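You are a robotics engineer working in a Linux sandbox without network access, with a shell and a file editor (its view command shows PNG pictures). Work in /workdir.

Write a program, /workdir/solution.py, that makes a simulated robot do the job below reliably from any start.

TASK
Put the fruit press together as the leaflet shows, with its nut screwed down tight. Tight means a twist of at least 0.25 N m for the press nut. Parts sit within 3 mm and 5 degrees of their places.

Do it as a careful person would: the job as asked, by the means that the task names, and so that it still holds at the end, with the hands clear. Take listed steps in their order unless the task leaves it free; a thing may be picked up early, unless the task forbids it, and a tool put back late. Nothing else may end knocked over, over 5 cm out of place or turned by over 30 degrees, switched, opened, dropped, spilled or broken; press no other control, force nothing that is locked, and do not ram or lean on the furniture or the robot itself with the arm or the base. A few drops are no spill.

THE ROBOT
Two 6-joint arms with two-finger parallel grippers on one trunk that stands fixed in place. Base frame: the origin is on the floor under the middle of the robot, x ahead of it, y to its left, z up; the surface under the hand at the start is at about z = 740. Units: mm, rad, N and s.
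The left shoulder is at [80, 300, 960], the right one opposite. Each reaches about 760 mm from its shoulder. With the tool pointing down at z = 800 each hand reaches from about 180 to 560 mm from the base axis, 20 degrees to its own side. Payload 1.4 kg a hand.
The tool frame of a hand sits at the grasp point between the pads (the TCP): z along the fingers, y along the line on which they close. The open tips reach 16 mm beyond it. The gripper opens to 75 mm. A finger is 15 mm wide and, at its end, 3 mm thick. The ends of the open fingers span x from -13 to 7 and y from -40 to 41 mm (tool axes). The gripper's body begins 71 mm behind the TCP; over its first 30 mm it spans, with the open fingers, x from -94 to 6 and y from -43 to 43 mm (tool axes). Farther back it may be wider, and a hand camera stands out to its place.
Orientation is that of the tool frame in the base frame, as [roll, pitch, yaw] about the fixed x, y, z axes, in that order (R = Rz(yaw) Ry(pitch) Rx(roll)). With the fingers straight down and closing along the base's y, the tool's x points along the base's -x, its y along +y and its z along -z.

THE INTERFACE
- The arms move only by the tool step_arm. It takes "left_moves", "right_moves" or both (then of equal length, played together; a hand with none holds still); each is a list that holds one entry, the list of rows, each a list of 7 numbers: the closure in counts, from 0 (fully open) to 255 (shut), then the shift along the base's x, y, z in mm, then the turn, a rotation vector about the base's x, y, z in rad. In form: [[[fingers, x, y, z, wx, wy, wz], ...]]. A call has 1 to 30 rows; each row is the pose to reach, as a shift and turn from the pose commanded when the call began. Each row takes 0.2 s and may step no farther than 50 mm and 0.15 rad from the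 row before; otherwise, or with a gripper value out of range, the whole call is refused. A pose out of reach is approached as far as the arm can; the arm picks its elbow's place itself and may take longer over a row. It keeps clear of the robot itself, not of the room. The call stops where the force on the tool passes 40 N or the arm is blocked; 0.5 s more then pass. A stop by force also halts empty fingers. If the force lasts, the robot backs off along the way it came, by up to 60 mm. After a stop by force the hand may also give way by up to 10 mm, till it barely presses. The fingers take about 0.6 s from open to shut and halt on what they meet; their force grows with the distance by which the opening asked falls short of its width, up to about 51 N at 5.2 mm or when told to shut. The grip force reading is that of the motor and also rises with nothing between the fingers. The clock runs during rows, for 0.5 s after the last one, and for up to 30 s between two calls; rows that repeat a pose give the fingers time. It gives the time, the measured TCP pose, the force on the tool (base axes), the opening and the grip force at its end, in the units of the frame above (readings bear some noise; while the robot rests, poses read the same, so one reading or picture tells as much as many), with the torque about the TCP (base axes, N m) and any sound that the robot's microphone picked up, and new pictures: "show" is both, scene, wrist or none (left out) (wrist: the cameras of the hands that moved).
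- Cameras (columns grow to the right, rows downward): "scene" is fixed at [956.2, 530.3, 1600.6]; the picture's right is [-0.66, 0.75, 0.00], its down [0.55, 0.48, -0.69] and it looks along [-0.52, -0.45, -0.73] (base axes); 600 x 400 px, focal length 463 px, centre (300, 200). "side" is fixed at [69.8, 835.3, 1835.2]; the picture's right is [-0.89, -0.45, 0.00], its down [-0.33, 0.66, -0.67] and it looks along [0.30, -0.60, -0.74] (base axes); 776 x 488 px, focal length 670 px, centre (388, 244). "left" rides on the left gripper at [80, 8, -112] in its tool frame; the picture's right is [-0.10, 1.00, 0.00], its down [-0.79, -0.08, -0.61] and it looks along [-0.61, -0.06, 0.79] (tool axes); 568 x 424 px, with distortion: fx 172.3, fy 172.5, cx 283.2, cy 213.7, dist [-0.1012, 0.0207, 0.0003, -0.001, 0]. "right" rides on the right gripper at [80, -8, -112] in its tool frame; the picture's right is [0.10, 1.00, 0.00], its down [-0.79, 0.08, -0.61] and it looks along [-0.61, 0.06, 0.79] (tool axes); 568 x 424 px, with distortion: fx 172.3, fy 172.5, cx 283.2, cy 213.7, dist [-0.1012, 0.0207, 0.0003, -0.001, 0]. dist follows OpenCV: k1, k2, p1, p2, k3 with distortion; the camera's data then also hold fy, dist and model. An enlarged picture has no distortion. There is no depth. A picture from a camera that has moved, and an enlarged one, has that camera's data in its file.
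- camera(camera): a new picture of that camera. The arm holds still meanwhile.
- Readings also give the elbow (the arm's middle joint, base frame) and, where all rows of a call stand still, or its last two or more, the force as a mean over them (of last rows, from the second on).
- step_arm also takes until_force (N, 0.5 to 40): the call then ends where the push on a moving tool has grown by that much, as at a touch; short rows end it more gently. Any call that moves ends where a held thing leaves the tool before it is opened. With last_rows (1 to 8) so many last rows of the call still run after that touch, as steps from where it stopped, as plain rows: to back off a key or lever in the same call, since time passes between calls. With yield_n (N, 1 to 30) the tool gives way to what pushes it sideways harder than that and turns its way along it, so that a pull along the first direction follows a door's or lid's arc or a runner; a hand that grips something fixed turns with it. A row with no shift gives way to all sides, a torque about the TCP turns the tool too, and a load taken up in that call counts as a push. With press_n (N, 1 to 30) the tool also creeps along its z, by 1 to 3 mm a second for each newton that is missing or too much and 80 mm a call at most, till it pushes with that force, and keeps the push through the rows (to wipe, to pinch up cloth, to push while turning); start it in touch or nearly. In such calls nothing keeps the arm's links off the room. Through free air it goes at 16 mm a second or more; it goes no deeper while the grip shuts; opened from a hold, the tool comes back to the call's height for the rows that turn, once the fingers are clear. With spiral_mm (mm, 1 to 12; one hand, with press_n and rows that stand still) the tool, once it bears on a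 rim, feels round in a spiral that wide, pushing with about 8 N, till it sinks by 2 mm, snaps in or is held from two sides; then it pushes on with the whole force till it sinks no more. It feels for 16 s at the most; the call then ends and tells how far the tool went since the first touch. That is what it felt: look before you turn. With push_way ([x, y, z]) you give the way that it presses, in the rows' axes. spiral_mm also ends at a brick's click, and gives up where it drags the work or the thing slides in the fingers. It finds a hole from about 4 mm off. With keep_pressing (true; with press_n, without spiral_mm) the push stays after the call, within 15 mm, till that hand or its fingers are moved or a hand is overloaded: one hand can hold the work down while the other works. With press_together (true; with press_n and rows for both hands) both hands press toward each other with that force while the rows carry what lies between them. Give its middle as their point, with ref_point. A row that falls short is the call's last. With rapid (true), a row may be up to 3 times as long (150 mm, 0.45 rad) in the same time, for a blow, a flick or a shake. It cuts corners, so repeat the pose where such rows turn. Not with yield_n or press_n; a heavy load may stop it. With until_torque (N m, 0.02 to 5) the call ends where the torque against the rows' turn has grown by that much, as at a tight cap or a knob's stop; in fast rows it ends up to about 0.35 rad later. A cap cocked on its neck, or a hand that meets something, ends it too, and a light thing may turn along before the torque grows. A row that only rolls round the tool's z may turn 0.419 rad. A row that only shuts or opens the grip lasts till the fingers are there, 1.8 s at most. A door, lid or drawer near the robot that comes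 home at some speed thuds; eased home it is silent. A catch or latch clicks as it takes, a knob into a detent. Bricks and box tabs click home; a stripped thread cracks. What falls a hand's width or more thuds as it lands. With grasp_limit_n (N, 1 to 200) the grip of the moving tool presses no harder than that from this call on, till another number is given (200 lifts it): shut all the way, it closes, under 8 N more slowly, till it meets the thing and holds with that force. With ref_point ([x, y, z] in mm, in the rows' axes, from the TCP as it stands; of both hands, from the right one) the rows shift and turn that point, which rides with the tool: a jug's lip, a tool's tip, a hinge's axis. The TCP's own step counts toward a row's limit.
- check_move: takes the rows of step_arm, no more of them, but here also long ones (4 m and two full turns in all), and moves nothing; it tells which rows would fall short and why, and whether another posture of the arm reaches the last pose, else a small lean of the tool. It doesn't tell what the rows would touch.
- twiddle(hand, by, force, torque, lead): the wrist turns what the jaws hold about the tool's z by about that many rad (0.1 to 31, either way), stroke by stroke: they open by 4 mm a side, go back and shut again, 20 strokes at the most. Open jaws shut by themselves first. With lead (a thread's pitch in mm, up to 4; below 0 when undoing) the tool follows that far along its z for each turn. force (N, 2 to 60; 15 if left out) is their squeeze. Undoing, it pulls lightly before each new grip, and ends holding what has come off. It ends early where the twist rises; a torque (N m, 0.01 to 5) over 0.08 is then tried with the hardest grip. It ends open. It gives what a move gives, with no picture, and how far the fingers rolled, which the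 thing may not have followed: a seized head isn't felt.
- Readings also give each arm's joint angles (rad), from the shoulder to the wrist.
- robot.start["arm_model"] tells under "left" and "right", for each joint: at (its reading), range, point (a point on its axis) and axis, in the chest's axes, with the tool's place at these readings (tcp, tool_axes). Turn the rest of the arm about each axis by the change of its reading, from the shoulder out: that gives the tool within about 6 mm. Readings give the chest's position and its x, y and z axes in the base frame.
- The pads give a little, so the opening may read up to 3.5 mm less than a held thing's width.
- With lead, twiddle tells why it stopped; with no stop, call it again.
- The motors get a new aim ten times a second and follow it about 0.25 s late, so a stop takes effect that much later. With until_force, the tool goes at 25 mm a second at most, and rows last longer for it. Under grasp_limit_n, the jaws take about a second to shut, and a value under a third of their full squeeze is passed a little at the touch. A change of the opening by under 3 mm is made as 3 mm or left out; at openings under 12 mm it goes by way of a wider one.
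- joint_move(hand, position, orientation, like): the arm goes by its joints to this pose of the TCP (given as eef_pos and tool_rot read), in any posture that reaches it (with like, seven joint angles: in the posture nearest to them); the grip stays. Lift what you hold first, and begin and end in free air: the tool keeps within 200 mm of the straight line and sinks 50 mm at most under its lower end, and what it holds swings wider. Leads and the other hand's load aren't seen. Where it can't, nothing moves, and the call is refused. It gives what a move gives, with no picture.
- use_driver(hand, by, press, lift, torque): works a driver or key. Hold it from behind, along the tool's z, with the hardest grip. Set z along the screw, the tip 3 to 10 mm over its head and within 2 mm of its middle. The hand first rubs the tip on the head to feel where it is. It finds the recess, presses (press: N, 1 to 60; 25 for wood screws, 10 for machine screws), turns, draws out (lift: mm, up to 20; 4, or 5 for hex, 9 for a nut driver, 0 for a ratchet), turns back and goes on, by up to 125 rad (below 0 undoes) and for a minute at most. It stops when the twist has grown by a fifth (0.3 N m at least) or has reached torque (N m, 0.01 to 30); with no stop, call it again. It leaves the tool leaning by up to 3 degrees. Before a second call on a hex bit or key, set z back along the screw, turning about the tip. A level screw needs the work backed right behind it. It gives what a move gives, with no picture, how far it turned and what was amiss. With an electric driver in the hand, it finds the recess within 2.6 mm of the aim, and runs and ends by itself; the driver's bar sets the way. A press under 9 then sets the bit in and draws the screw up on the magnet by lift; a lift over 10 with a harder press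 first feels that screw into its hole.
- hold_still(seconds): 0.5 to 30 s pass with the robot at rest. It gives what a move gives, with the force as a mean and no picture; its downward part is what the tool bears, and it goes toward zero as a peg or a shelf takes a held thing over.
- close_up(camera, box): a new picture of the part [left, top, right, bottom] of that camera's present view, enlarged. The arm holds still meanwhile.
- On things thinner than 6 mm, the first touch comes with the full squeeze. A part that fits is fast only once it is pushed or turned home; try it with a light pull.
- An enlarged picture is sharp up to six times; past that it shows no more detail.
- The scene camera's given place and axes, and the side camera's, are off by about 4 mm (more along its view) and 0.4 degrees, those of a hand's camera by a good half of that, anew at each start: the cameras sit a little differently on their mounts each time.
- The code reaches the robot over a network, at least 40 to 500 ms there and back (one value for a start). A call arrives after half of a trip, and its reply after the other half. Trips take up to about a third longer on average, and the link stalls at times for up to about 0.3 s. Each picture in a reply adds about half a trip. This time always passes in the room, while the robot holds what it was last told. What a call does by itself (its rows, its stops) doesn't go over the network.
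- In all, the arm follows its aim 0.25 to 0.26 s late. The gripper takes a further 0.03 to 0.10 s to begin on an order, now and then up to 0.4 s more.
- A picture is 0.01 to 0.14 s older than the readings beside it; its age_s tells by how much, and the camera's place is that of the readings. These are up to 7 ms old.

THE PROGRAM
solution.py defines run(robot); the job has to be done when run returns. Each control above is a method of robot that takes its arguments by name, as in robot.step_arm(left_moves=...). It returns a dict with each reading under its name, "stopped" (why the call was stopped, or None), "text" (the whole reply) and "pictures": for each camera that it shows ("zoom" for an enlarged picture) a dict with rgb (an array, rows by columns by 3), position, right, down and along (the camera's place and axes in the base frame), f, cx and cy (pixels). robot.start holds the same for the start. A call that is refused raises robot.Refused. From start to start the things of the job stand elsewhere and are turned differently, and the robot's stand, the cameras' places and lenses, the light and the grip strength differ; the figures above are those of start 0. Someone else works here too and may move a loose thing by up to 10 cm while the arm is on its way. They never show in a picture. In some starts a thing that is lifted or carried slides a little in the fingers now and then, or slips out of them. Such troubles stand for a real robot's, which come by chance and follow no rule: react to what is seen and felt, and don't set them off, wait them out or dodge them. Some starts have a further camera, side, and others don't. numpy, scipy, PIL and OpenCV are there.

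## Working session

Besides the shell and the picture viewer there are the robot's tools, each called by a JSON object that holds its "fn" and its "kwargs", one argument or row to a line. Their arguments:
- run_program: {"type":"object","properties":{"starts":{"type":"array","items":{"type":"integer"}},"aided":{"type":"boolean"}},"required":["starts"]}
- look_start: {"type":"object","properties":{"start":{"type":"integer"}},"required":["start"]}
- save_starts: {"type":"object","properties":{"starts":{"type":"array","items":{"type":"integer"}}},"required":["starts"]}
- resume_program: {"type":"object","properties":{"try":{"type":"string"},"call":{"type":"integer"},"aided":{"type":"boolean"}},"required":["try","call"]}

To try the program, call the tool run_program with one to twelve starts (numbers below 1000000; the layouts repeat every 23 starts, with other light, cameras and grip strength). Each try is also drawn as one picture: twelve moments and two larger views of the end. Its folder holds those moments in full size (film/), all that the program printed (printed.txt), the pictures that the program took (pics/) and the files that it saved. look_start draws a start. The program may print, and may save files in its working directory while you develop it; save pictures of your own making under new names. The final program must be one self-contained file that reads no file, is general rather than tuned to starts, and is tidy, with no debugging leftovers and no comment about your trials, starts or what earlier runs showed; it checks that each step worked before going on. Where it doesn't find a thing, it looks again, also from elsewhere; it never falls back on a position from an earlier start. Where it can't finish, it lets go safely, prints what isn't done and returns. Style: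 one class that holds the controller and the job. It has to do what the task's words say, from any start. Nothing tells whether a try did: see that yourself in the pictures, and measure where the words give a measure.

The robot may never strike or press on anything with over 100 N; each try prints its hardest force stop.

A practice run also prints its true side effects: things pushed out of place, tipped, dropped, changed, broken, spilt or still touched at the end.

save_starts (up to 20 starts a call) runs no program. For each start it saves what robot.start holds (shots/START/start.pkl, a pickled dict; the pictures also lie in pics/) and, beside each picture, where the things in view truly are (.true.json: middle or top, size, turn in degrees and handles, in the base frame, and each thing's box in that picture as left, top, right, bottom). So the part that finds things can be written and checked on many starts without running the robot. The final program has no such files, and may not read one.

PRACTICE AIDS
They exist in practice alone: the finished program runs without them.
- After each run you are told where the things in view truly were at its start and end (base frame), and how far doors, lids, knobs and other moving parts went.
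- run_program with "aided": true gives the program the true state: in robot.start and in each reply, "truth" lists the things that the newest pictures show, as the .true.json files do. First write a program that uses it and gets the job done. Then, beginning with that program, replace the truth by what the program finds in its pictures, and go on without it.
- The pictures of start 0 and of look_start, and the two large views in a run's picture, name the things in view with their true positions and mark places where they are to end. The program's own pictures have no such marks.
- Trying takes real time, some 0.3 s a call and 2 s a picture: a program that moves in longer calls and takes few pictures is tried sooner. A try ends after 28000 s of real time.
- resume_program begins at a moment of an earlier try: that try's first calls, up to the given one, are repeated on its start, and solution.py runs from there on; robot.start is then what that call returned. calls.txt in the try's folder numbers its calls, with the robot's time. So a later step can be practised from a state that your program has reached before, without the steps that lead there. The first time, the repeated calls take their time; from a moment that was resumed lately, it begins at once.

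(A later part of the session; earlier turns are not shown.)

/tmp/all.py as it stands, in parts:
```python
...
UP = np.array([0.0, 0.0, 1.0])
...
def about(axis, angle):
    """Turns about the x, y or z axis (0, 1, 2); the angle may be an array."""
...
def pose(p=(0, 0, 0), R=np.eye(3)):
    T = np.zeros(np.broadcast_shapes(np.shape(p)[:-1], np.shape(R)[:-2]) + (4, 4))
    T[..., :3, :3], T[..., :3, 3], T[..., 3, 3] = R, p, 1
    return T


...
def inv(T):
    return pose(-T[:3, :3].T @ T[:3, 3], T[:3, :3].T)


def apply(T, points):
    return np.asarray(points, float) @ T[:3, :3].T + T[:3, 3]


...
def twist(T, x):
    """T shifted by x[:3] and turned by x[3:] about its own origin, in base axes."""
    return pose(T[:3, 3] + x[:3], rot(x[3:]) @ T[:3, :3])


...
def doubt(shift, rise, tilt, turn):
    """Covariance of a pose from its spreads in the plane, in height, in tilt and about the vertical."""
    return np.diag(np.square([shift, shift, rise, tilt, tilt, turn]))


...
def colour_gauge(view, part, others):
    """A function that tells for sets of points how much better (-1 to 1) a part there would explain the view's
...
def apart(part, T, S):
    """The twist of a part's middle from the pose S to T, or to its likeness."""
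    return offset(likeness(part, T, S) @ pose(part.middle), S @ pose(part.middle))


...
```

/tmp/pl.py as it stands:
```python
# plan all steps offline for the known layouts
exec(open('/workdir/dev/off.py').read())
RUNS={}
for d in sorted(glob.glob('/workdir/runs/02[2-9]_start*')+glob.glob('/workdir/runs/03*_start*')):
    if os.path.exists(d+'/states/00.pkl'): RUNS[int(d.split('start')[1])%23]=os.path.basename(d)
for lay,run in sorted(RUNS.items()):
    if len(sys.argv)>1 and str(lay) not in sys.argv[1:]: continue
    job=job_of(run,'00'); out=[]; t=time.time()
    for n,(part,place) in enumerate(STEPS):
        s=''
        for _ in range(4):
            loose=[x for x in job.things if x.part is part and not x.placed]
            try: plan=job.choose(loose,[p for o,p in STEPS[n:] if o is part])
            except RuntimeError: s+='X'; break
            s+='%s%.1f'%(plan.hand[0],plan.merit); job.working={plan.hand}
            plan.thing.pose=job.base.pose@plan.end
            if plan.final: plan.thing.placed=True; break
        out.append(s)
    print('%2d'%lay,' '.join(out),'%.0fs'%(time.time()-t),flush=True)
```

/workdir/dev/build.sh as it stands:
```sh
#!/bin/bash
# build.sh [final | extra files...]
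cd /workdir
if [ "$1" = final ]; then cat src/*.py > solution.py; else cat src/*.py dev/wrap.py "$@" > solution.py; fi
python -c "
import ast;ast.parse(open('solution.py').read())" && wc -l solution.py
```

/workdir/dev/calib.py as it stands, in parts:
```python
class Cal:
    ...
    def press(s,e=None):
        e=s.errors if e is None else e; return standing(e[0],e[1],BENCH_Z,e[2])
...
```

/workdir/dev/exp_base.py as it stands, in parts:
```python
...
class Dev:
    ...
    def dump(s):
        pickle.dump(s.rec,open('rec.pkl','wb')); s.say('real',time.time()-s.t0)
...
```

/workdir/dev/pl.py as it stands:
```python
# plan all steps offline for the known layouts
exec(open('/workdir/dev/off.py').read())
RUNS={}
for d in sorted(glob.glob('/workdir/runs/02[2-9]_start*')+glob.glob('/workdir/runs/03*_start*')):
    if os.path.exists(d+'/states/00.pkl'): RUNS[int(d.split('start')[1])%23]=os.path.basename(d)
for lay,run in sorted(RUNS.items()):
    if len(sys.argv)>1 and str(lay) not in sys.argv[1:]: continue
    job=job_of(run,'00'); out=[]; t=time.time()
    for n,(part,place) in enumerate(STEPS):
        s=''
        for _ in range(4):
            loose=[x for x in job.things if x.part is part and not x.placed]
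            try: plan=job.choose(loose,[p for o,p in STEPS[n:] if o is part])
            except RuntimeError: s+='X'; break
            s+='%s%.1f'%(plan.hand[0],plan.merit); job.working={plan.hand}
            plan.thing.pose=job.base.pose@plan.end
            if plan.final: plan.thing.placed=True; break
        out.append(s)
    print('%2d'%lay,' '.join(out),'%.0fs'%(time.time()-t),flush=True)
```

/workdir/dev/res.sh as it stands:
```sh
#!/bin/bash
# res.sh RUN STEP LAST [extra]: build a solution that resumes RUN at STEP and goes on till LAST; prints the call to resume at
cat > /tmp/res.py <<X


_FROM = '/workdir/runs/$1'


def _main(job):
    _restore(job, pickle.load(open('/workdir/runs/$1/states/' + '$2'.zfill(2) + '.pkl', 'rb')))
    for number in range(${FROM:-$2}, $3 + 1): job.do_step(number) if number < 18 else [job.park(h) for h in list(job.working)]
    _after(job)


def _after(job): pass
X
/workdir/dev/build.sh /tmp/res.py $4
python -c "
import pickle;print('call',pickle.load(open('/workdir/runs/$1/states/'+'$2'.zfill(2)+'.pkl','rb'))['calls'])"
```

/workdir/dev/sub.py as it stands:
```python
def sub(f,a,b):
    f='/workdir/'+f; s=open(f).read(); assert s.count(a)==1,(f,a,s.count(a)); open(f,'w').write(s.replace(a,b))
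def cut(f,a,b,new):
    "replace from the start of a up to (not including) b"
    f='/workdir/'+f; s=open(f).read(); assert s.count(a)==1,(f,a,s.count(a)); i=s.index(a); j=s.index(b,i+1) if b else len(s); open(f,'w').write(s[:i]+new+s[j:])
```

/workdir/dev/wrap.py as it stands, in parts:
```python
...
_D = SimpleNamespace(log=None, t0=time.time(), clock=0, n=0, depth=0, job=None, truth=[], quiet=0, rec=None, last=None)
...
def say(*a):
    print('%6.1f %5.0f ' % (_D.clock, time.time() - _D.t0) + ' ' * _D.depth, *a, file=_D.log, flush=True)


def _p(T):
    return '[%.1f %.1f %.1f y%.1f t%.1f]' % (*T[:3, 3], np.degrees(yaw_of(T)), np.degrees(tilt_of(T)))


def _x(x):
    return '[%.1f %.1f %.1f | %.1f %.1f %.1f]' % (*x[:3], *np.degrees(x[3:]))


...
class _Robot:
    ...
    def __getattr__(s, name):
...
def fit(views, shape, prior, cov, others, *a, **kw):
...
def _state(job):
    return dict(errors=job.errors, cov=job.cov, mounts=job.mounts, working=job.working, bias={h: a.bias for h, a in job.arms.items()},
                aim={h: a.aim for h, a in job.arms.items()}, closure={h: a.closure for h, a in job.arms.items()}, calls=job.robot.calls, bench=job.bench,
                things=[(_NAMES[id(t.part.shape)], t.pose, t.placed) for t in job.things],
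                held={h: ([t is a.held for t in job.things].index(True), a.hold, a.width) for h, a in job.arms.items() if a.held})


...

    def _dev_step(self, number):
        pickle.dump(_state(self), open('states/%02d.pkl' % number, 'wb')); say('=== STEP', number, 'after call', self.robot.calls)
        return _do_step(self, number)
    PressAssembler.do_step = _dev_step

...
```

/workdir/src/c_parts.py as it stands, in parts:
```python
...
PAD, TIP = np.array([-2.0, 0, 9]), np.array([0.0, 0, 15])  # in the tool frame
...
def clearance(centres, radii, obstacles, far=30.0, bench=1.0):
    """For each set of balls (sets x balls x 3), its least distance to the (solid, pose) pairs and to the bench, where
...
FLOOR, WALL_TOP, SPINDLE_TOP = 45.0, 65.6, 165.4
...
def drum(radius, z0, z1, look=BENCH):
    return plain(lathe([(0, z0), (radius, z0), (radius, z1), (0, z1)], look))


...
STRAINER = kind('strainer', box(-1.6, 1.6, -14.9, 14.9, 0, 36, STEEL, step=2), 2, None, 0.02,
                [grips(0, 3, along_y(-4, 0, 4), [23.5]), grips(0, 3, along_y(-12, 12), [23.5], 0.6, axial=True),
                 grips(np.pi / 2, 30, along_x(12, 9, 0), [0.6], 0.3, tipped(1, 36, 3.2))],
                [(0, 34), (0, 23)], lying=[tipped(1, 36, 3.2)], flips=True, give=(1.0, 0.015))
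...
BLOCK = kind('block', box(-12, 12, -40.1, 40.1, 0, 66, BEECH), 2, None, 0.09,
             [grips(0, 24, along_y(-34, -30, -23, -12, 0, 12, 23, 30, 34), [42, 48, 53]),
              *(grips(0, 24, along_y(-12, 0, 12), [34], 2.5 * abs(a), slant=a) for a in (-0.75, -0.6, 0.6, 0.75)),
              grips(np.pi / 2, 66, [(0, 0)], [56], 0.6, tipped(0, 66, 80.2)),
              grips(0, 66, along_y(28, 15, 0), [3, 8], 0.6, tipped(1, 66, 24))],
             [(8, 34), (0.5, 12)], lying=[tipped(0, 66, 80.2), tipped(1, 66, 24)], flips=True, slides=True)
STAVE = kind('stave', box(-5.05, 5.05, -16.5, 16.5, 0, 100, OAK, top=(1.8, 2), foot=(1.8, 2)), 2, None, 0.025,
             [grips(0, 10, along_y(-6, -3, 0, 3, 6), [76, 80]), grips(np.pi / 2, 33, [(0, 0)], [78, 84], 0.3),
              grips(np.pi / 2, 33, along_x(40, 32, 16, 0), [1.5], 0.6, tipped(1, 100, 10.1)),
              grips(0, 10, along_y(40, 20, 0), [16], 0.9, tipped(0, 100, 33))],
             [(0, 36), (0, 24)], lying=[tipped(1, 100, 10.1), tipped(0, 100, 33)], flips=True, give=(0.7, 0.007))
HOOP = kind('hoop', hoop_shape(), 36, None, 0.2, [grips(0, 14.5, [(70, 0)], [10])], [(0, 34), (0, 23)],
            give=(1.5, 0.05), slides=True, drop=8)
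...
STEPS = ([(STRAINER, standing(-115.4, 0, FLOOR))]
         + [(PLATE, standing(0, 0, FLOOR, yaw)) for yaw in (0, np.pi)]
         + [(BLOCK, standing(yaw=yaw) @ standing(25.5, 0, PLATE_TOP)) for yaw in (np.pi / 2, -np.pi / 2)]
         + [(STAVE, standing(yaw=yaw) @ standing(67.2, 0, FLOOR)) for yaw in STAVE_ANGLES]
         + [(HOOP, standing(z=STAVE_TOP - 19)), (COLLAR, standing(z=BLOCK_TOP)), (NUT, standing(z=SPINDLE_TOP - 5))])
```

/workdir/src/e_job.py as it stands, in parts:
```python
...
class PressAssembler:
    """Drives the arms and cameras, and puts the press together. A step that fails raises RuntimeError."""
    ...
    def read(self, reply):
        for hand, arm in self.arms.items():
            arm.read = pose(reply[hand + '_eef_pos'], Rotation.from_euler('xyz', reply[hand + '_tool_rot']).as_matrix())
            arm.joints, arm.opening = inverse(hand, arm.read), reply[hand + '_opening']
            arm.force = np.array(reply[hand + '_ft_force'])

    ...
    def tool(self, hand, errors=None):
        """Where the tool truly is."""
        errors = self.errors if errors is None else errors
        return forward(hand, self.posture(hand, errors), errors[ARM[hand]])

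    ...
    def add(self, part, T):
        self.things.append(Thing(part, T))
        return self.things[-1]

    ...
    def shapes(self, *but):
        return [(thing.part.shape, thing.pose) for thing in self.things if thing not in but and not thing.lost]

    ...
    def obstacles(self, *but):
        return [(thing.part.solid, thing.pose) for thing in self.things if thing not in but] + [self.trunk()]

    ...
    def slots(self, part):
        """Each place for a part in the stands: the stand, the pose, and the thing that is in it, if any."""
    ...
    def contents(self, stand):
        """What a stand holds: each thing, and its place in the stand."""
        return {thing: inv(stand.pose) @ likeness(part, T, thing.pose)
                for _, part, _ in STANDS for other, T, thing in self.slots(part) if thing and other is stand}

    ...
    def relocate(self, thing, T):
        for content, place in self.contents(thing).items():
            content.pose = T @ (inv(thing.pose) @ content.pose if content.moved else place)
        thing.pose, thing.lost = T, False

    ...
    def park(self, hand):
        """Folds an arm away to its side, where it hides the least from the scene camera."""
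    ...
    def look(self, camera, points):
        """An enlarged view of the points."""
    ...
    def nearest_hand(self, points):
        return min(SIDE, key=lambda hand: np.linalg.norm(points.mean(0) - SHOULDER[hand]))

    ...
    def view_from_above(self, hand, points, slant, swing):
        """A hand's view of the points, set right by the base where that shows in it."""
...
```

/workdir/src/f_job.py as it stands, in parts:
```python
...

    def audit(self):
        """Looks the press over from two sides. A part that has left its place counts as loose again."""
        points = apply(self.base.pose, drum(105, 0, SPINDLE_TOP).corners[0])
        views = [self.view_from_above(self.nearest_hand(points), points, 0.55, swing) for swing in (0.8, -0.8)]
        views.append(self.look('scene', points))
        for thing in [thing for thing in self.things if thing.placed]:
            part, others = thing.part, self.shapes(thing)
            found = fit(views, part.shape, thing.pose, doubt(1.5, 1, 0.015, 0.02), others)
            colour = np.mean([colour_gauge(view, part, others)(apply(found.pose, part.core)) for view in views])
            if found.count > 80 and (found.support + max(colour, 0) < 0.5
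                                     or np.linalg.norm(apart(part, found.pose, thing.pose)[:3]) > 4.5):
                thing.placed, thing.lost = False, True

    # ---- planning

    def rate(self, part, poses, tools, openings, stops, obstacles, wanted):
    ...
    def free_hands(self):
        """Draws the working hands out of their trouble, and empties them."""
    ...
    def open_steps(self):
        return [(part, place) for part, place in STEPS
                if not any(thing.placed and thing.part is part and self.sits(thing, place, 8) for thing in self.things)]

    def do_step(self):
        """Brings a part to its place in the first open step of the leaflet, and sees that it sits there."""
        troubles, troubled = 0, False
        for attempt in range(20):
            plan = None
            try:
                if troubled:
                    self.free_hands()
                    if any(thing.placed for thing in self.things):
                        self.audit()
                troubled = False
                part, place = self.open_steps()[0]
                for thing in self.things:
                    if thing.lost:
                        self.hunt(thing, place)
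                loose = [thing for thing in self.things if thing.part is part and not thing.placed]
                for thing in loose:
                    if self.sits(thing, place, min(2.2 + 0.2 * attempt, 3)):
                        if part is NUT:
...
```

```bash
cd /workdir; cat > /tmp/ed.py <<'X'
exec(open('/workdir/dev/sub.py').read())
cut('src/f_job.py', '    def audit(self):', '    # ---- planning', '''    def audit(self):
        """Looks over the blocks or staves that stand free in the press. One that has left its place is loose again."""
        placed = [thing for thing in self.things if thing.placed]
        part, points = STEPS[len(placed) - 1][0], apply(self.base.pose, drum(105, 0, SPINDLE_TOP).corners[0])
        if part is BLOCK or part is STAVE:
            views = [self.view_from_above(self.nearest_hand(points), points, 0.55, swing) for swing in (0.8, -0.8)]
            views.append(self.look('scene', points))
            for thing in [thing for thing in placed if thing.part is part]:
                others = self.shapes(thing)
                found = fit(views, part.shape, thing.pose, doubt(1.5, 1, 0.015, 0.02), others)
                colour = np.mean([colour_gauge(view, part, others)(apply(found.pose, part.core)) for view in views])
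                if found.support + colour < 0.5 or np.linalg.norm(apart(part, found.pose, thing.pose)[:3]) > 4.5:
                    thing.placed, thing.lost = False, True

''')
sub('src/f_job.py', '''                    if any(thing.placed for thing in self.things):
                        self.audit()
''', '''                    self.audit()
''')
cut('dev/wrap.py', '    def _dev_step(self, number):', '    PressAssembler.do_step = _dev_step', '''    def _dev_step(self):
        number = len(STEPS) - len(self.open_steps())
        pickle.dump(_state(self), open('states/%02d.pkl' % number, 'wb')); say('=== STEP', number, 'after call', self.robot.calls)
        return _do_step(self)
''')
sub('dev/res.sh', '''    for number in range(${FROM:-$2}, $3 + 1): job.do_step(number) if number < 18 else [job.park(h) for h in list(job.working)]
''', '''    while job.open_steps() and len(STEPS) - len(job.open_steps()) <= $3: job.do_step()
    if $3 == 18: [job.park(h) for h in list(job.working)]
''')
X
python /tmp/ed.py
cat > dev/chaos.py <<'X'


# ======================================================================== chaos (practice only)
_C = SimpleNamespace(rng=None, rows=None, slip=0.6, slide=0.25, move=0.15, done=set(), only=None, early=0.75)


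def _chaos_step_arm(s, **kw):
    call = _Robot.__getattr__(s, 'step_arm')
    hand = 'left' if 'left_moves' in kw else 'right'
    rows, arm = kw[hand + '_moves'][0], _D.job.arms[hand]
    if _C.rows is None or not arm.held: return call(**kw)
    if _C.rows >= len(rows):
        _C.rows -= len(rows); return call(**kw)
    k, _C.rows = _C.rows, None
    wide = int(np.clip(255 * (1 - (arm.opening + 14) / 75), 0, 255))
    rows = rows[:k] + [[wide] + r[1:] for r in rows[k:k + 2]]
    rows = (rows + [rows[-1]])[:30]
    call(**{hand + '_moves': [rows]})
    r = dict(call(**{hand + '_moves': [[[255, 0, 0, 0, 0, 0, 0]] * 2]}))
    _D.job.read(r)
    say('CHAOS slip', arm.held.part.name, 'at', _p(_D.job.tool(hand) @ arm.hold), 'local', apply(inv(_D.job.base.pose), (_D.job.tool(hand) @ arm.hold)[:3, 3]), 'open', arm.opening)
    r['stopped'] = 'the held thing left the tool'
    return r


_Robot.step_arm = _chaos_step_arm
_c_take, _c_lower, _c_step, _c_leave = PressAssembler.take, PressAssembler.lower, PressAssembler.do_step, PressAssembler.leave


def _chaos_take(self, plan):
    _C.rows = None
    _c_take(self, plan)
    arm = self.arms[plan.hand]
    if plan.thing not in _C.done and not plan.nudge and (_C.only is None or plan.thing.part.name in _C.only):
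        _C.done.add(plan.thing); x = _C.rng.random()
        if x < _C.slip * (0.35 if plan.thing.part is STAVE else 1.3):
            _C.rows = int(_C.rng.integers(0, 7) if _C.rng.random() < _C.early else _C.rng.integers(7, 24))
        elif _C.rng.random() < _C.slide:
            d = _C.rng.uniform(-1, 1, 6) * [4, 0, 4, 0, 0.1, 0]
            arm.hold = arm.first_hold = pose(PAD) @ twist(np.eye(4), d) @ pose(-PAD) @ arm.hold
            say('CHAOS slide', _x(d))


def _chaos_lower(self, *a):
    _C.rows = None
    return _c_lower(self, *a)


def _chaos_leave(self, *a, **kw):
    _C.rows = None
    return _c_leave(self, *a, **kw)


def _chaos_step(self):
    part, place = self.open_steps()[0]
    if _C.rng is None: _C.rng = np.random.default_rng(int(self.mounts['scene'][0, 3] * 10 + self.mounts['scene'][1, 3] * 1000) % 100000 + globals().get('_SEED', 0))
    loose = [t for t in self.things if t.part is part and not t.placed]
    if _C.rng.random() < _C.move * (0.15 if part is STAVE else 1):
        t = loose[_C.rng.integers(len(loose))]
        t = ([s for s, _, inside in self.slots(part) if inside is t] or [t])[0]
        for _ in range(50):
            T = twist(t.pose, np.r_[about(2, _C.rng.uniform(0, 7))[:, 0] * _C.rng.uniform(20, 100), 0, 0, _C.rng.uniform(-0.4, 0.4)])
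            if clearance(apply(T, t.part.skin)[None] + UP, np.zeros(len(t.part.skin)), self.obstacles(t, *self.contents(t)), bench=100)[0] > 25:
                say('CHAOS move', t.part.name, _p(t.pose), '->', _p(T)); self.relocate(t, T); break
    try: _c_step(self)
    except self.troubles as e:
        part, place = self.open_steps()[0]
        say('CHAOS FAILED', part.name, e); print('CHAOS FAILED', part.name, e)
        with suppress(*self.troubles): self.free_hands()
        if part not in (STAVE, STRAINER, HOOP): raise
        bad = max([t for t in self.things if t.part is part and not t.placed], key=lambda t: (len(t.failures), t.lost))
        bad.part = SimpleNamespace(**vars(part), spoilt=True)
        for t in self.things: t.lost = False
        del STEPS[[p is place for _, p in STEPS].index(True)]


PressAssembler.take, PressAssembler.lower, PressAssembler.do_step, PressAssembler.leave = _chaos_take, _chaos_lower, _chaos_step, _chaos_leave
PressAssembler.tighten = lambda self, nut: None
X
sed -i 's/if part not in (STAVE, STRAINER, HOOP): raise/if not any(part is p for p in (STAVE, STRAINER, HOOP)): raise/' dev/chaos.py
cat dev/fake.py | head -60; cat dev/ch.sh dev/sum.sh
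```

```text
# crude stand-in robot: perfect arm, blank pictures; only to catch syntax / shape errors
import pickle,sys,os
src=open('/workdir/solution.py').read(); exec(compile(src,'solution.py','exec'))
class Fake:
    class Refused(Exception): pass
    def __init__(s,n):
        s.start=pickle.load(open(f'/workdir/shots/{n}/start.pkl','rb')); s.r={k:v for k,v in s.start.items() if k!='pictures'}; s.r['text']=''
        s.T={h:pose(s.r[h+'_eef_pos'],Rotation.from_euler('xyz',s.r[h+'_tool_rot']).as_matrix()) for h in SIDE}
    def rep(s):
        for h in SIDE: s.r[h+'_eef_pos']=s.T[h][:3,3]; s.r[h+'_tool_rot']=Rotation.from_matrix(s.T[h][:3,:3]).as_euler('xyz')
        return dict(s.r)
    def joint_move(s,hand,position,orientation): s.T[hand]=pose(position,Rotation.from_euler('xyz',orientation).as_matrix()); return s.rep()
    def step_arm(s,**kw):
        for h in SIDE:
            if h+'_moves' in kw: row=kw[h+'_moves'][0][-1]; s.T[h]=twist(s.T[h],np.array(row[1:])); s.r[h+'_opening']=75*(1-row[0]/255); s.r['clock']+=.2*len(kw[h+'_moves'][0])+.7
        return s.rep()
    def close_up(s,camera,box): return dict(s.rep(),pictures={'zoom':s.start['pictures'][camera]})
os.makedirs('/tmp/fake',exist_ok=True); os.chdir('/tmp/fake')
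PressAssembler.learn0=PressAssembler.learn
def learn(self,*a): self.learn0(*a); return True
PressAssembler.learn=learn
run(Fake(int(sys.argv[1])))
#!/bin/bash
# ch.sh RUN FROM TO : recovery events only
sed -n "/=== STEP ${2:-0} /,/=== STEP $((${3:-${2:-20}}+1)) /p" /workdir/runs/$1/log.txt | grep "CHAOS\|TROUBLE\|make_out\| take {\|=== STEP\|ROBOT\|unload${X:+\|$X}" | cut -c1-7,14-${W:-230} | sed 's/  */ /g' | uniq -f1
#!/bin/bash
# sum.sh RUN [from] : key events only
sed -n "/=== STEP ${2:-0} /,/=== STEP $((${3:-20}+1)) /p" /workdir/runs/$1/log.txt | grep -v "^ \[\|fit BASE\|do_step\| take {\| put {\| choose\| \. call\| travel \| park \| leave \| examine_hold\| crank \| strain \|-> False\|-> True\| relay " | cut -c1-7,14-${W:-200} | sed 's/  */ /g'
```

```bash
cd /workdir; dev/build.sh dev/chaos.py
timeout 100 python dev/fake.py 0 2>&1 | tail -5
```

```text
2204 solution.py
```

```bash
tail -8 /tmp/fake/log.txt | cut -c1-200
```

```text
 107.3    75   fit BASE (v20) sup 0.10 n 1173 [119.2 -6.0 17.1 | 0.9 -9.8 -11.6] [638.7 -61.5 757.1 y-11.8 t9.9] 
 107.3    75   find stave (((v11 v13 v15 v17 v19) <(5175, 3)>) ((v12 v14 v16 v18 v20) <(5175, 3)>)) 1
 107.3    90    -> ()
 107.3    90   find half plate (((v11 v13 v15 v17 v19) <(5175, 3)>) ((v12 v14 v16 v18 v20) <(5175, 3)>)) 1
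 107.3    95    -> ()
 107.3    95   find strainer (((v11 v13 v15 v17 v19) <(5175, 3)>) ((v12 v14 v16 v18 v20) <(5175, 3)>)) 1
 107.3    99    -> ()
 107.3    99   find nut (((v11 v13 v15 v17 v19) <(5175, 3)>) ((v12 v14 v16 v18 v20) <(5175, 3)>)) 1
```

{"fn": "run_program", "kwargs": {
  "starts": [69,70,71,73,74,75,76,77,78,80,82,84],
  "aided": true
}}

```text
start 69: the program ran to its end; ended at 3232 s after 1130 calls; force stops 0; side effects: none; picture: runs/030_start69/film.png
truly, at the start (base frame, mm): oak stave middle [504.0, 329.0, 798.0], turned -90.0 degrees; oak stave middle [504.0, 287.0, 798.0], turned -90.0 degrees; oak stave middle [504.0, 245.0, 798.0], turned -90.0 degrees; oak stave middle [504.0, 203.0, 798.0], turned -90.0 degrees; oak stave middle [504.0, 161.0, 798.0], turned -90.0 degrees; oak stave middle [530.0, -174.0, 798.0], turned -96.0 degrees; oak stave middle [526.0, -216.0, 798.0], turned -96.0 degrees; oak stave middle [522.0, -257.0, 798.0], turned -96.0 degrees; oak stave middle [518.0, -299.0, 798.0], turned -96.0 degrees; oak stave middle [513.0, -341.0, 798.0], turned -96.0 degrees; steel hoop middle [645.0, 303.0, 751.0], turned -83.0 degrees; half plate middle [390.0, -110.0, 761.0], turned -117.0 degrees; press block middle [621.0, -247.0, 773.0], turned -86.0 degrees; half plate middle [375.0, -368.0, 761.0], turned -88.0 degrees; press block middle [625.0, -346.0, 773.0], turned -74.0 degrees; thrust collar middle [372.0, 59.0, 748.0], turned -102.0 degrees
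truly, at the end (base frame, mm): oak stave middle [584.0, -29.0, 835.0], turned -162.0 degrees; oak stave middle [481.0, 4.0, 835.0], turned -54.0 degrees; oak stave middle [481.0, -105.0, 835.0], turned -126.0 degrees; oak stave middle [520.0, 17.0, 835.0], turned -90.0 degrees; oak stave middle [559.0, 4.0, 835.0], turned 54.0 degrees; oak stave middle [550.0, 243.0, 745.0], turned -15.0 degrees; oak stave middle [705.0, -290.0, 745.0], turned -18.0 degrees; oak stave middle [520.0, -117.0, 835.0], turned -90.0 degrees; oak stave middle [560.0, -104.0, 835.0], turned 126.0 degrees; oak stave middle [583.0, -70.0, 835.0], turned -18.0 degrees; steel hoop middle [520.0, -52.0, 877.0], turned -101.0 degrees; half plate middle [551.0, -50.0, 806.0], turned -90.0 degrees; press block middle [520.0, -75.0, 840.0], turned -90.0 degrees; half plate middle [490.0, -49.0, 806.0], turned 89.0 degrees; press block middle [519.0, -25.0, 840.0], turned -91.0 degrees; thrust collar middle [521.0, -51.0, 881.0], turned -83.0 degrees
the half plate slipped out of the fingers; trying again
the half plate slipped out of the fingers; trying again
the block slipped out of the fingers; trying again
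the block slipped out of the fingers; trying again
the stave slipped out of the fingers; trying again
the stave slipped out of the fingers; trying again
the stave slipped out of the fingers; trying again
the stave slipped out of the fingers; trying again
the stave slipped out of the fingers; trying again
the fingers do not get around the stave; trying again
no hand can bring the stave to its place; trying again
no hand can bring the stave to its place; trying again
no hand can bring the stave to its place; trying again
no hand can bring the stave to its place; trying again
no hand can bring the stave to its place; trying again
no hand can bring the stave to its place; trying again
no hand can bring the stave to its place; trying again
no hand can bring the stave to its place; trying again
CHAOS FAILED stave no hand can bring the stave to its place
no hand can bring the stave to its place; trying again
no hand can bring the stave to its place; trying again
no hand can bring the stave to its place; trying again
no hand can bring the stave to its place; trying again
no hand can bring the stave to its place; trying again
no hand can bring the stave to its place; trying again
no hand can bring the stave to its place; trying again
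no hand can bring the stave to its place; trying again
CHAOS FAILED stave no hand can bring the stave to its place
the hoop is not where it was; trying again
the nut is not where it was; trying again
the nut slipped out of the fingers; trying again
the nut is lost; trying again
the nut is lost; trying again
the nut is lost; trying again
the nut is lost; trying again
the nut is lost; trying again
the nut is lost; trying again
CHAOS FAILED nut the nut is lost
the nut is lost
not done: nut

start 70: the program ran to its end; ended at 1718 s after 803 calls; force stops 0; side effects: none; picture: runs/030_start70/film.png
truly, at the start (base frame, mm): oak stave middle [521.0, 320.0, 798.0], turned -92.0 degrees; oak stave middle [520.0, 278.0, 798.0], turned -92.0 degrees; oak stave middle [518.0, 236.0, 798.0], turned -92.0 degrees; oak stave middle [517.0, 194.0, 798.0], turned -92.0 degrees; oak stave middle [516.0, 152.0, 798.0], turned -92.0 degrees; oak stave middle [487.0, -238.0, 798.0], turned -91.0 degrees; oak stave middle [486.0, -280.0, 798.0], turned -91.0 degrees; oak stave middle [486.0, -322.0, 798.0], turned -91.0 degrees; oak stave middle [485.0, -364.0, 798.0], turned -91.0 degrees; oak stave middle [485.0, -406.0, 798.0], turned -91.0 degrees; steel hoop middle [684.0, 297.0, 751.0], turned -81.0 degrees; half plate middle [409.0, -163.0, 761.0], turned -87.0 degrees; press block middle [603.0, -233.0, 773.0], turned -96.0 degrees; half plate middle [387.0, -385.0, 761.0], turned -110.0 degrees; press block middle [614.0, -321.0, 773.0], turned -75.0 degrees; thrust collar middle [436.0, 129.0, 748.0], turned -105.0 degrees
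truly, at the end (base frame, mm): oak stave middle [457.0, -71.0, 835.0], turned -162.0 degrees; oak stave middle [584.0, -30.0, 835.0], turned -162.0 degrees; oak stave middle [520.0, 17.0, 835.0], turned -90.0 degrees; oak stave middle [456.0, -29.0, 835.0], turned 162.0 degrees; oak stave middle [560.0, 4.0, 835.0], turned -126.0 degrees; oak stave middle [480.0, -104.0, 835.0], turned -126.0 degrees; oak stave middle [480.0, 4.0, 835.0], turned -54.0 degrees; oak stave middle [520.0, -117.0, 835.0], turned -90.0 degrees; oak stave middle [559.0, -104.0, 835.0], turned -54.0 degrees; oak stave middle [584.0, -70.0, 835.0], turned 162.0 degrees; steel hoop middle [519.0, -50.0, 876.0], turned -125.0 degrees; half plate middle [491.0, -49.0, 806.0], turned 90.0 degrees; press block middle [520.0, -24.0, 840.0], turned -91.0 degrees; half plate middle [551.0, -50.0, 806.0], turned -90.0 degrees; press block middle [521.0, -75.0, 840.0], turned -90.0 degrees; thrust collar middle [520.0, -49.0, 881.0], turned 24.0 degrees
the strainer slipped out of the fingers; trying again
the half plate slipped out of the fingers; trying again
the half plate is not where it was; trying again
the half plate slipped out of the fingers; trying again
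the block slipped out of the fingers; trying again
the stave slipped out of the fingers; trying again
the stave slipped out of the fingers; trying again
the collar slipped out of the fingers; trying again
the collar is not where it was; trying again
the nut slipped out of the fingers; trying again
the nut is not where it was; trying again
the nut is lost; trying again
the fingers missed the nut; trying again
the fingers missed the nut; trying again
the fingers missed the nut; trying again
the fingers missed the nut; trying again
the fingers missed the nut; trying again
CHAOS FAILED nut the fingers missed the nut
the fingers missed the nut
not done: nut

start 71: the program ran to its end; ended at 1618 s after 429 calls; force stops 0; side effects: pr half0 on the floor; picture: runs/030_start71/film.png
truly, at the start (base frame, mm): oak stave middle [538.0, 317.0, 798.0], turned -93.0 degrees; oak stave middle [536.0, 275.0, 798.0], turned -93.0 degrees; oak stave middle [534.0, 233.0, 798.0], turned -93.0 degrees; oak stave middle [531.0, 191.0, 798.0], turned -93.0 degrees; oak stave middle [529.0, 149.0, 798.0], turned -93.0 degrees; oak stave middle [548.0, -187.0, 798.0], turned -89.0 degrees; oak stave middle [549.0, -229.0, 798.0], turned -89.0 degrees; oak stave middle [550.0, -271.0, 798.0], turned -89.0 degrees; oak stave middle [550.0, -313.0, 798.0], turned -89.0 degrees; oak stave middle [551.0, -355.0, 798.0], turned -89.0 degrees; steel hoop middle [675.0, 291.0, 751.0], turned -92.0 degrees; half plate middle [451.0, -121.0, 761.0], turned -63.0 degrees; press block middle [749.0, -194.0, 773.0], turned -101.0 degrees; half plate middle [458.0, -288.0, 761.0], turned -108.0 degrees; press block middle [652.0, -320.0, 773.0], turned -112.0 degrees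; thrust collar middle [457.0, 53.0, 748.0], turned -85.0 degrees
truly, at the end (base frame, mm): oak stave middle [538.0, 317.0, 798.0], turned -93.0 degrees; oak stave middle [536.0, 275.0, 798.0], turned -93.0 degrees; oak stave middle [534.0, 233.0, 798.0], turned -93.0 degrees; oak stave middle [531.0, 191.0, 798.0], turned -93.0 degrees; oak stave middle [529.0, 149.0, 798.0], turned -93.0 degrees; oak stave middle [548.0, -187.0, 798.0], turned -89.0 degrees; oak stave middle [549.0, -229.0, 798.0], turned -89.0 degrees; oak stave middle [550.0, -271.0, 798.0], turned -89.0 degrees; oak stave middle [550.0, -313.0, 798.0], turned -89.0 degrees; oak stave middle [551.0, -355.0, 798.0], turned -89.0 degrees; steel hoop middle [675.0, 291.0, 751.0], turned -92.0 degrees; half plate middle [471.0, -92.0, 23.0], turned 75.0 degrees; press block middle [749.0, -194.0, 773.0], turned -101.0 degrees; half plate middle [600.0, -1.0, 806.0], turned -90.0 degrees; press block middle [652.0, -320.0, 773.0], turned -112.0 degrees; thrust collar middle [457.0, 53.0, 748.0], turned -85.0 degrees
the strainer slipped out of the fingers; trying again
no hand can bring the strainer to its place; trying again
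no hand can bring the strainer to its place; trying again
no hand can bring the strainer to its place; trying again
no hand can bring the strainer to its place; trying again
no hand can bring the strainer to its place; trying again
no hand can bring the strainer to its place; trying again
no hand can bring the strainer to its place; trying again
CHAOS FAILED strainer no hand can bring the strainer to its place
the half plate slipped out of the fingers; trying again
the half plate is not where it was; trying again
the half plate is lost; trying again
the half plate is lost; trying again
the half plate is lost; trying again
the half plate is lost; trying again
the half plate is lost; trying again
the half plate is lost; trying again
the half plate is lost; trying again
CHAOS FAILED half plate the half plate is lost
the half plate is lost
not done: half plate, block, stave, hoop, collar, nut

start 73: the program ran to its end; ended at 894 s after 411 calls; force stops 0; side effects: none; picture: runs/030_start73/film.png
truly, at the start (base frame, mm): oak stave middle [515.0, 318.0, 798.0], turned -88.0 degrees; oak stave middle [516.0, 276.0, 798.0], turned -88.0 degrees; oak stave middle [517.0, 234.0, 798.0], turned -88.0 degrees; oak stave middle [518.0, 192.0, 798.0], turned -88.0 degrees; oak stave middle [520.0, 150.0, 798.0], turned -88.0 degrees; oak stave middle [509.0, -279.0, 798.0], turned -88.0 degrees; oak stave middle [511.0, -321.0, 798.0], turned -88.0 degrees; oak stave middle [513.0, -363.0, 798.0], turned -88.0 degrees; oak stave middle [514.0, -405.0, 798.0], turned -88.0 degrees; oak stave middle [516.0, -447.0, 798.0], turned -88.0 degrees; steel hoop middle [650.0, 260.0, 751.0], turned -90.0 degrees; half plate middle [395.0, -168.0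, 761.0], turned -65.0 degrees; press block middle [644.0, -232.0, 773.0], turned -65.0 degrees; half plate middle [412.0, -400.0, 761.0], turned -80.0 degrees; press block middle [622.0, -306.0, 773.0], turned -82.0 degrees; thrust collar middle [418.0, 121.0, 748.0], turned -100.0 degrees
truly, at the end (base frame, mm): oak stave middle [513.0, 313.0, 798.0], turned -88.0 degrees; oak stave middle [515.0, 271.0, 798.0], turned -88.0 degrees; oak stave middle [516.0, 229.0, 798.0], turned -88.0 degrees; oak stave middle [518.0, 187.0, 798.0], turned -88.0 degrees; oak stave middle [519.0, 144.0, 798.0], turned -88.0 degrees; oak stave middle [509.0, -279.0, 798.0], turned -88.0 degrees; oak stave middle [511.0, -321.0, 798.0], turned -88.0 degrees; oak stave middle [513.0, -363.0, 798.0], turned -88.0 degrees; oak stave middle [514.0, -405.0, 798.0], turned -88.0 degrees; oak stave middle [516.0, -447.0, 798.0], turned -88.0 degrees; steel hoop middle [650.0, 260.0, 751.0], turned -90.0 degrees; half plate middle [549.0, -50.0, 806.0], turned -90.0 degrees; press block middle [658.0, -133.0, 752.0], turned -172.0 degrees; half plate middle [491.0, -49.0, 806.0], turned 90.0 degrees; press block middle [520.0, -24.0, 840.0], turned 90.0 degrees; thrust collar middle [418.0, 121.0, 748.0], turned -100.0 degrees
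the holder is not where it was; trying again
the strainer slipped out of the fingers; trying again
the half plate slipped out of the fingers; trying again
the half plate slipped out of the fingers; trying again
the block slipped out of the fingers; trying again
the block slipped out of the fingers; trying again
no hand can bring the block to its place; trying again
no hand can bring the block to its place; trying again
no hand can bring the block to its place; trying again
no hand can bring the block to its place; trying again
no hand can bring the block to its place; trying again
no hand can bring the block to its place; trying again
no hand can bring the block to its place; trying again
CHAOS FAILED block no hand can bring the block to its place
no hand can bring the block to its place
not done: block, stave, hoop, collar, nut

start 74: the program ran to its end; ended at 1796 s after 884 calls; force stops 0; side effects: pr thrust on the floor; picture: runs/030_start74/film.png
truly, at the start (base frame, mm): oak stave middle [206.0, 604.0, 798.0], turned -49.0 degrees; oak stave middle [234.0, 573.0, 798.0], turned -49.0 degrees; oak stave middle [262.0, 541.0, 798.0], turned -49.0 degrees; oak stave middle [289.0, 510.0, 798.0], turned -49.0 degrees; oak stave middle [317.0, 478.0, 798.0], turned -49.0 degrees; oak stave middle [541.0, 256.0, 798.0], turned -42.0 degrees; oak stave middle [573.0, 228.0, 798.0], turned -42.0 degrees; oak stave middle [604.0, 200.0, 798.0], turned -42.0 degrees; oak stave middle [635.0, 172.0, 798.0], turned -42.0 degrees; oak stave middle [666.0, 144.0, 798.0], turned -42.0 degrees; steel hoop middle [379.0, 684.0, 751.0], turned -74.0 degrees; half plate middle [444.0, 190.0, 761.0], turned -15.0 degrees; press block middle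 [580.0, 386.0, 773.0], turned -41.0 degrees; half plate middle [639.0, 39.0, 761.0], turned -41.0 degrees; press block middle [703.0, 260.0, 773.0], turned -74.0 degrees; thrust collar middle [292.0, 318.0, 748.0], turned -73.0 degrees
truly, at the end (base frame, mm): oak stave middle [486.0, 320.0, 835.0], turned 135.0 degrees; oak stave middle [449.0, 301.0, 835.0], turned -81.0 degrees; oak stave middle [373.0, 378.0, 835.0], turned -9.0 degrees; oak stave middle [498.0, 398.0, 835.0], turned 27.0 degrees; oak stave middle [469.0, 427.0, 835.0], turned -117.0 degrees; oak stave middle [391.0, 415.0, 835.0], turned -44.0 degrees; oak stave middle [428.0, 434.0, 835.0], turned -81.0 degrees; oak stave middle [504.0, 358.0, 835.0], turned -9.0 degrees; oak stave middle [379.0, 337.0, 835.0], turned -153.0 degrees; oak stave middle [408.0, 308.0, 835.0], turned 63.0 degrees; steel hoop middle [438.0, 367.0, 877.0], turned -113.0 degrees; half plate middle [416.0, 347.0, 806.0], turned 135.0 degrees; press block middle [421.0, 386.0, 840.0], turned -45.0 degrees; half plate middle [458.0, 389.0, 806.0], turned -45.0 degrees; press block middle [457.0, 349.0, 840.0], turned -45.0 degrees; thrust collar middle [44.0, 350.0, 8.0], turned 99.0 degrees
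the strainer slipped out of the fingers; trying again
no hand can bring the strainer to its place; trying again
no hand can bring the strainer to its place; trying again
no hand can bring the strainer to its place; trying again
no hand can bring the strainer to its place; trying again
no hand can bring the strainer to its place; trying again
no hand can bring the strainer to its place; trying again
no hand can bring the strainer to its place; trying again
CHAOS FAILED strainer no hand can bring the strainer to its place
the half plate slipped out of the fingers; trying again
the half plate slipped out of the fingers; trying again
the block is not where it was; trying again
the stave slipped out of the fingers; trying again
the stave slipped out of the fingers; trying again
the stave slipped out of the fingers; trying again
the fingers missed the stave; trying again
the stave slipped out of the fingers; trying again
the hoop slipped out of the fingers; trying again
the collar is not where it was; trying again
the collar slipped out of the fingers; trying again
the left hand finds no place to look from; trying again
the left hand finds no place to look from; trying again
the left hand finds no place to look from; trying again
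the left hand finds no place to look from; trying again
the left hand finds no place to look from; trying again
the left hand finds no place to look from; trying again
CHAOS FAILED collar the left hand finds no place to look from
the left hand finds no place to look from
not done: collar, nut

start 75: the program ran to its end; ended at 374 s after 154 calls; force stops 0; side effects: none; picture: runs/030_start75/film.png
truly, at the start (base frame, mm): oak stave middle [530.0, 333.0, 798.0], turned -80.0 degrees; oak stave middle [537.0, 292.0, 798.0], turned -80.0 degrees; oak stave middle [545.0, 250.0, 798.0], turned -80.0 degrees; oak stave middle [552.0, 209.0, 798.0], turned -80.0 degrees; oak stave middle [560.0, 168.0, 798.0], turned -80.0 degrees; oak stave middle [532.0, -274.0, 798.0], turned -88.0 degrees; oak stave middle [533.0, -316.0, 798.0], turned -88.0 degrees; oak stave middle [534.0, -358.0, 798.0], turned -88.0 degrees; oak stave middle [536.0, -400.0, 798.0], turned -88.0 degrees; oak stave middle [537.0, -442.0, 798.0], turned -88.0 degrees; steel hoop middle [759.0, 242.0, 751.0], turned -102.0 degrees; half plate middle [433.0, -249.0, 761.0], turned -98.0 degrees; press block middle [694.0, -257.0, 773.0], turned -84.0 degrees; half plate middle [428.0, -384.0, 761.0], turned -86.0 degrees; press block middle [696.0, -350.0, 773.0], turned -85.0 degrees; thrust collar middle [443.0, 75.0, 748.0], turned -101.0 degrees
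truly, at the end (base frame, mm): oak stave middle [530.0, 333.0, 798.0], turned -80.0 degrees; oak stave middle [537.0, 292.0, 798.0], turned -80.0 degrees; oak stave middle [545.0, 250.0, 798.0], turned -80.0 degrees; oak stave middle [552.0, 209.0, 798.0], turned -80.0 degrees; oak stave middle [560.0, 168.0, 798.0], turned -80.0 degrees; oak stave middle [593.0, -274.0, 761.0], turned -90.0 degrees; oak stave middle [533.0, -316.0, 798.0], turned -88.0 degrees; oak stave middle [534.0, -358.0, 798.0], turned -88.0 degrees; oak stave middle [536.0, -400.0, 798.0], turned -88.0 degrees; oak stave middle [537.0, -442.0, 798.0], turned -88.0 degrees; steel hoop middle [759.0, 242.0, 751.0], turned -102.0 degrees; half plate middle [523.0, -226.0, 766.0], turned -4.0 degrees; press block middle [694.0, -257.0, 773.0], turned -84.0 degrees; half plate middle [599.0, -50.0, 806.0], turned -90.0 degrees; press block middle [696.0, -350.0, 773.0], turned -85.0 degrees; thrust collar middle [443.0, 75.0, 748.0], turned -101.0 degrees
the half plate slipped out of the fingers; trying again
no hand can bring the half plate to its place; trying again
no hand can bring the half plate to its place; trying again
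no hand can bring the half plate to its place; trying again
no hand can bring the half plate to its place; trying again
no hand can bring the half plate to its place; trying again
no hand can bring the half plate to its place; trying again
no hand can bring the half plate to its place; trying again
no hand can bring the half plate to its place; trying again
CHAOS FAILED half plate no hand can bring the half plate to its place
no hand can bring the half plate to its place
not done: half plate, block, stave, hoop, collar, nut

start 76: the program ran to its end; ended at 937 s after 426 calls; force stops 0; side effects: none; picture: runs/030_start76/film.png
truly, at the start (base frame, mm): oak stave middle [547.0, 347.0, 798.0], turned -94.0 degrees; oak stave middle [544.0, 305.0, 798.0], turned -94.0 degrees; oak stave middle [541.0, 263.0, 798.0], turned -94.0 degrees; oak stave middle [538.0, 222.0, 798.0], turned -94.0 degrees; oak stave middle [535.0, 180.0, 798.0], turned -94.0 degrees; oak stave middle [547.0, -230.0, 798.0], turned -89.0 degrees; oak stave middle [548.0, -272.0, 798.0], turned -89.0 degrees; oak stave middle [549.0, -314.0, 798.0], turned -89.0 degrees; oak stave middle [550.0, -356.0, 798.0], turned -89.0 degrees; oak stave middle [551.0, -398.0, 798.0], turned -89.0 degrees; steel hoop middle [751.0, 243.0, 751.0], turned -87.0 degrees; half plate middle [435.0, -227.0, 761.0], turned -108.0 degrees; press block middle [683.0, -183.0, 773.0], turned -66.0 degrees; half plate middle [432.0, -374.0, 761.0], turned -93.0 degrees; press block middle [685.0, -280.0, 773.0], turned -72.0 degrees; thrust collar middle [420.0, 58.0, 748.0], turned -80.0 degrees
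truly, at the end (base frame, mm): oak stave middle [547.0, 347.0, 798.0], turned -94.0 degrees; oak stave middle [544.0, 306.0, 798.0], turned -94.0 degrees; oak stave middle [541.0, 264.0, 798.0], turned -94.0 degrees; oak stave middle [537.0, 222.0, 798.0], turned -94.0 degrees; oak stave middle [534.0, 180.0, 798.0], turned -94.0 degrees; oak stave middle [547.0, -230.0, 798.0], turned -89.0 degrees; oak stave middle [548.0, -272.0, 798.0], turned -89.0 degrees; oak stave middle [549.0, -314.0, 798.0], turned -89.0 degrees; oak stave middle [550.0, -356.0, 798.0], turned -89.0 degrees; oak stave middle [551.0, -398.0, 798.0], turned -89.0 degrees; steel hoop middle [751.0, 243.0, 751.0], turned -87.0 degrees; half plate middle [600.0, -51.0, 806.0], turned -90.0 degrees; press block middle [569.0, -25.0, 840.0], turned -90.0 degrees; half plate middle [541.0, -49.0, 806.0], turned 90.0 degrees; press block middle [621.0, 193.0, 752.0], turned 168.0 degrees; thrust collar middle [420.0, 58.0, 748.0], turned -80.0 degrees
the strainer slipped out of the fingers; trying again
no hand can bring the strainer to its place; trying again
no hand can bring the strainer to its place; trying again
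no hand can bring the strainer to its place; trying again
no hand can bring the strainer to its place; trying again
no hand can bring the strainer to its place; trying again
no hand can bring the strainer to its place; trying again
no hand can bring the strainer to its place; trying again
CHAOS FAILED strainer no hand can bring the strainer to its place
the half plate slipped out of the fingers; trying again
the half plate slipped out of the fingers; trying again
the block slipped out of the fingers; trying again
the block slipped out of the fingers; trying again
no hand can bring the block to its place; trying again
no hand can bring the block to its place; trying again
no hand can bring the block to its place; trying again
no hand can bring the block to its place; trying again
no hand can bring the block to its place; trying again
no hand can bring the block to its place; trying again
no hand can bring the block to its place; trying again
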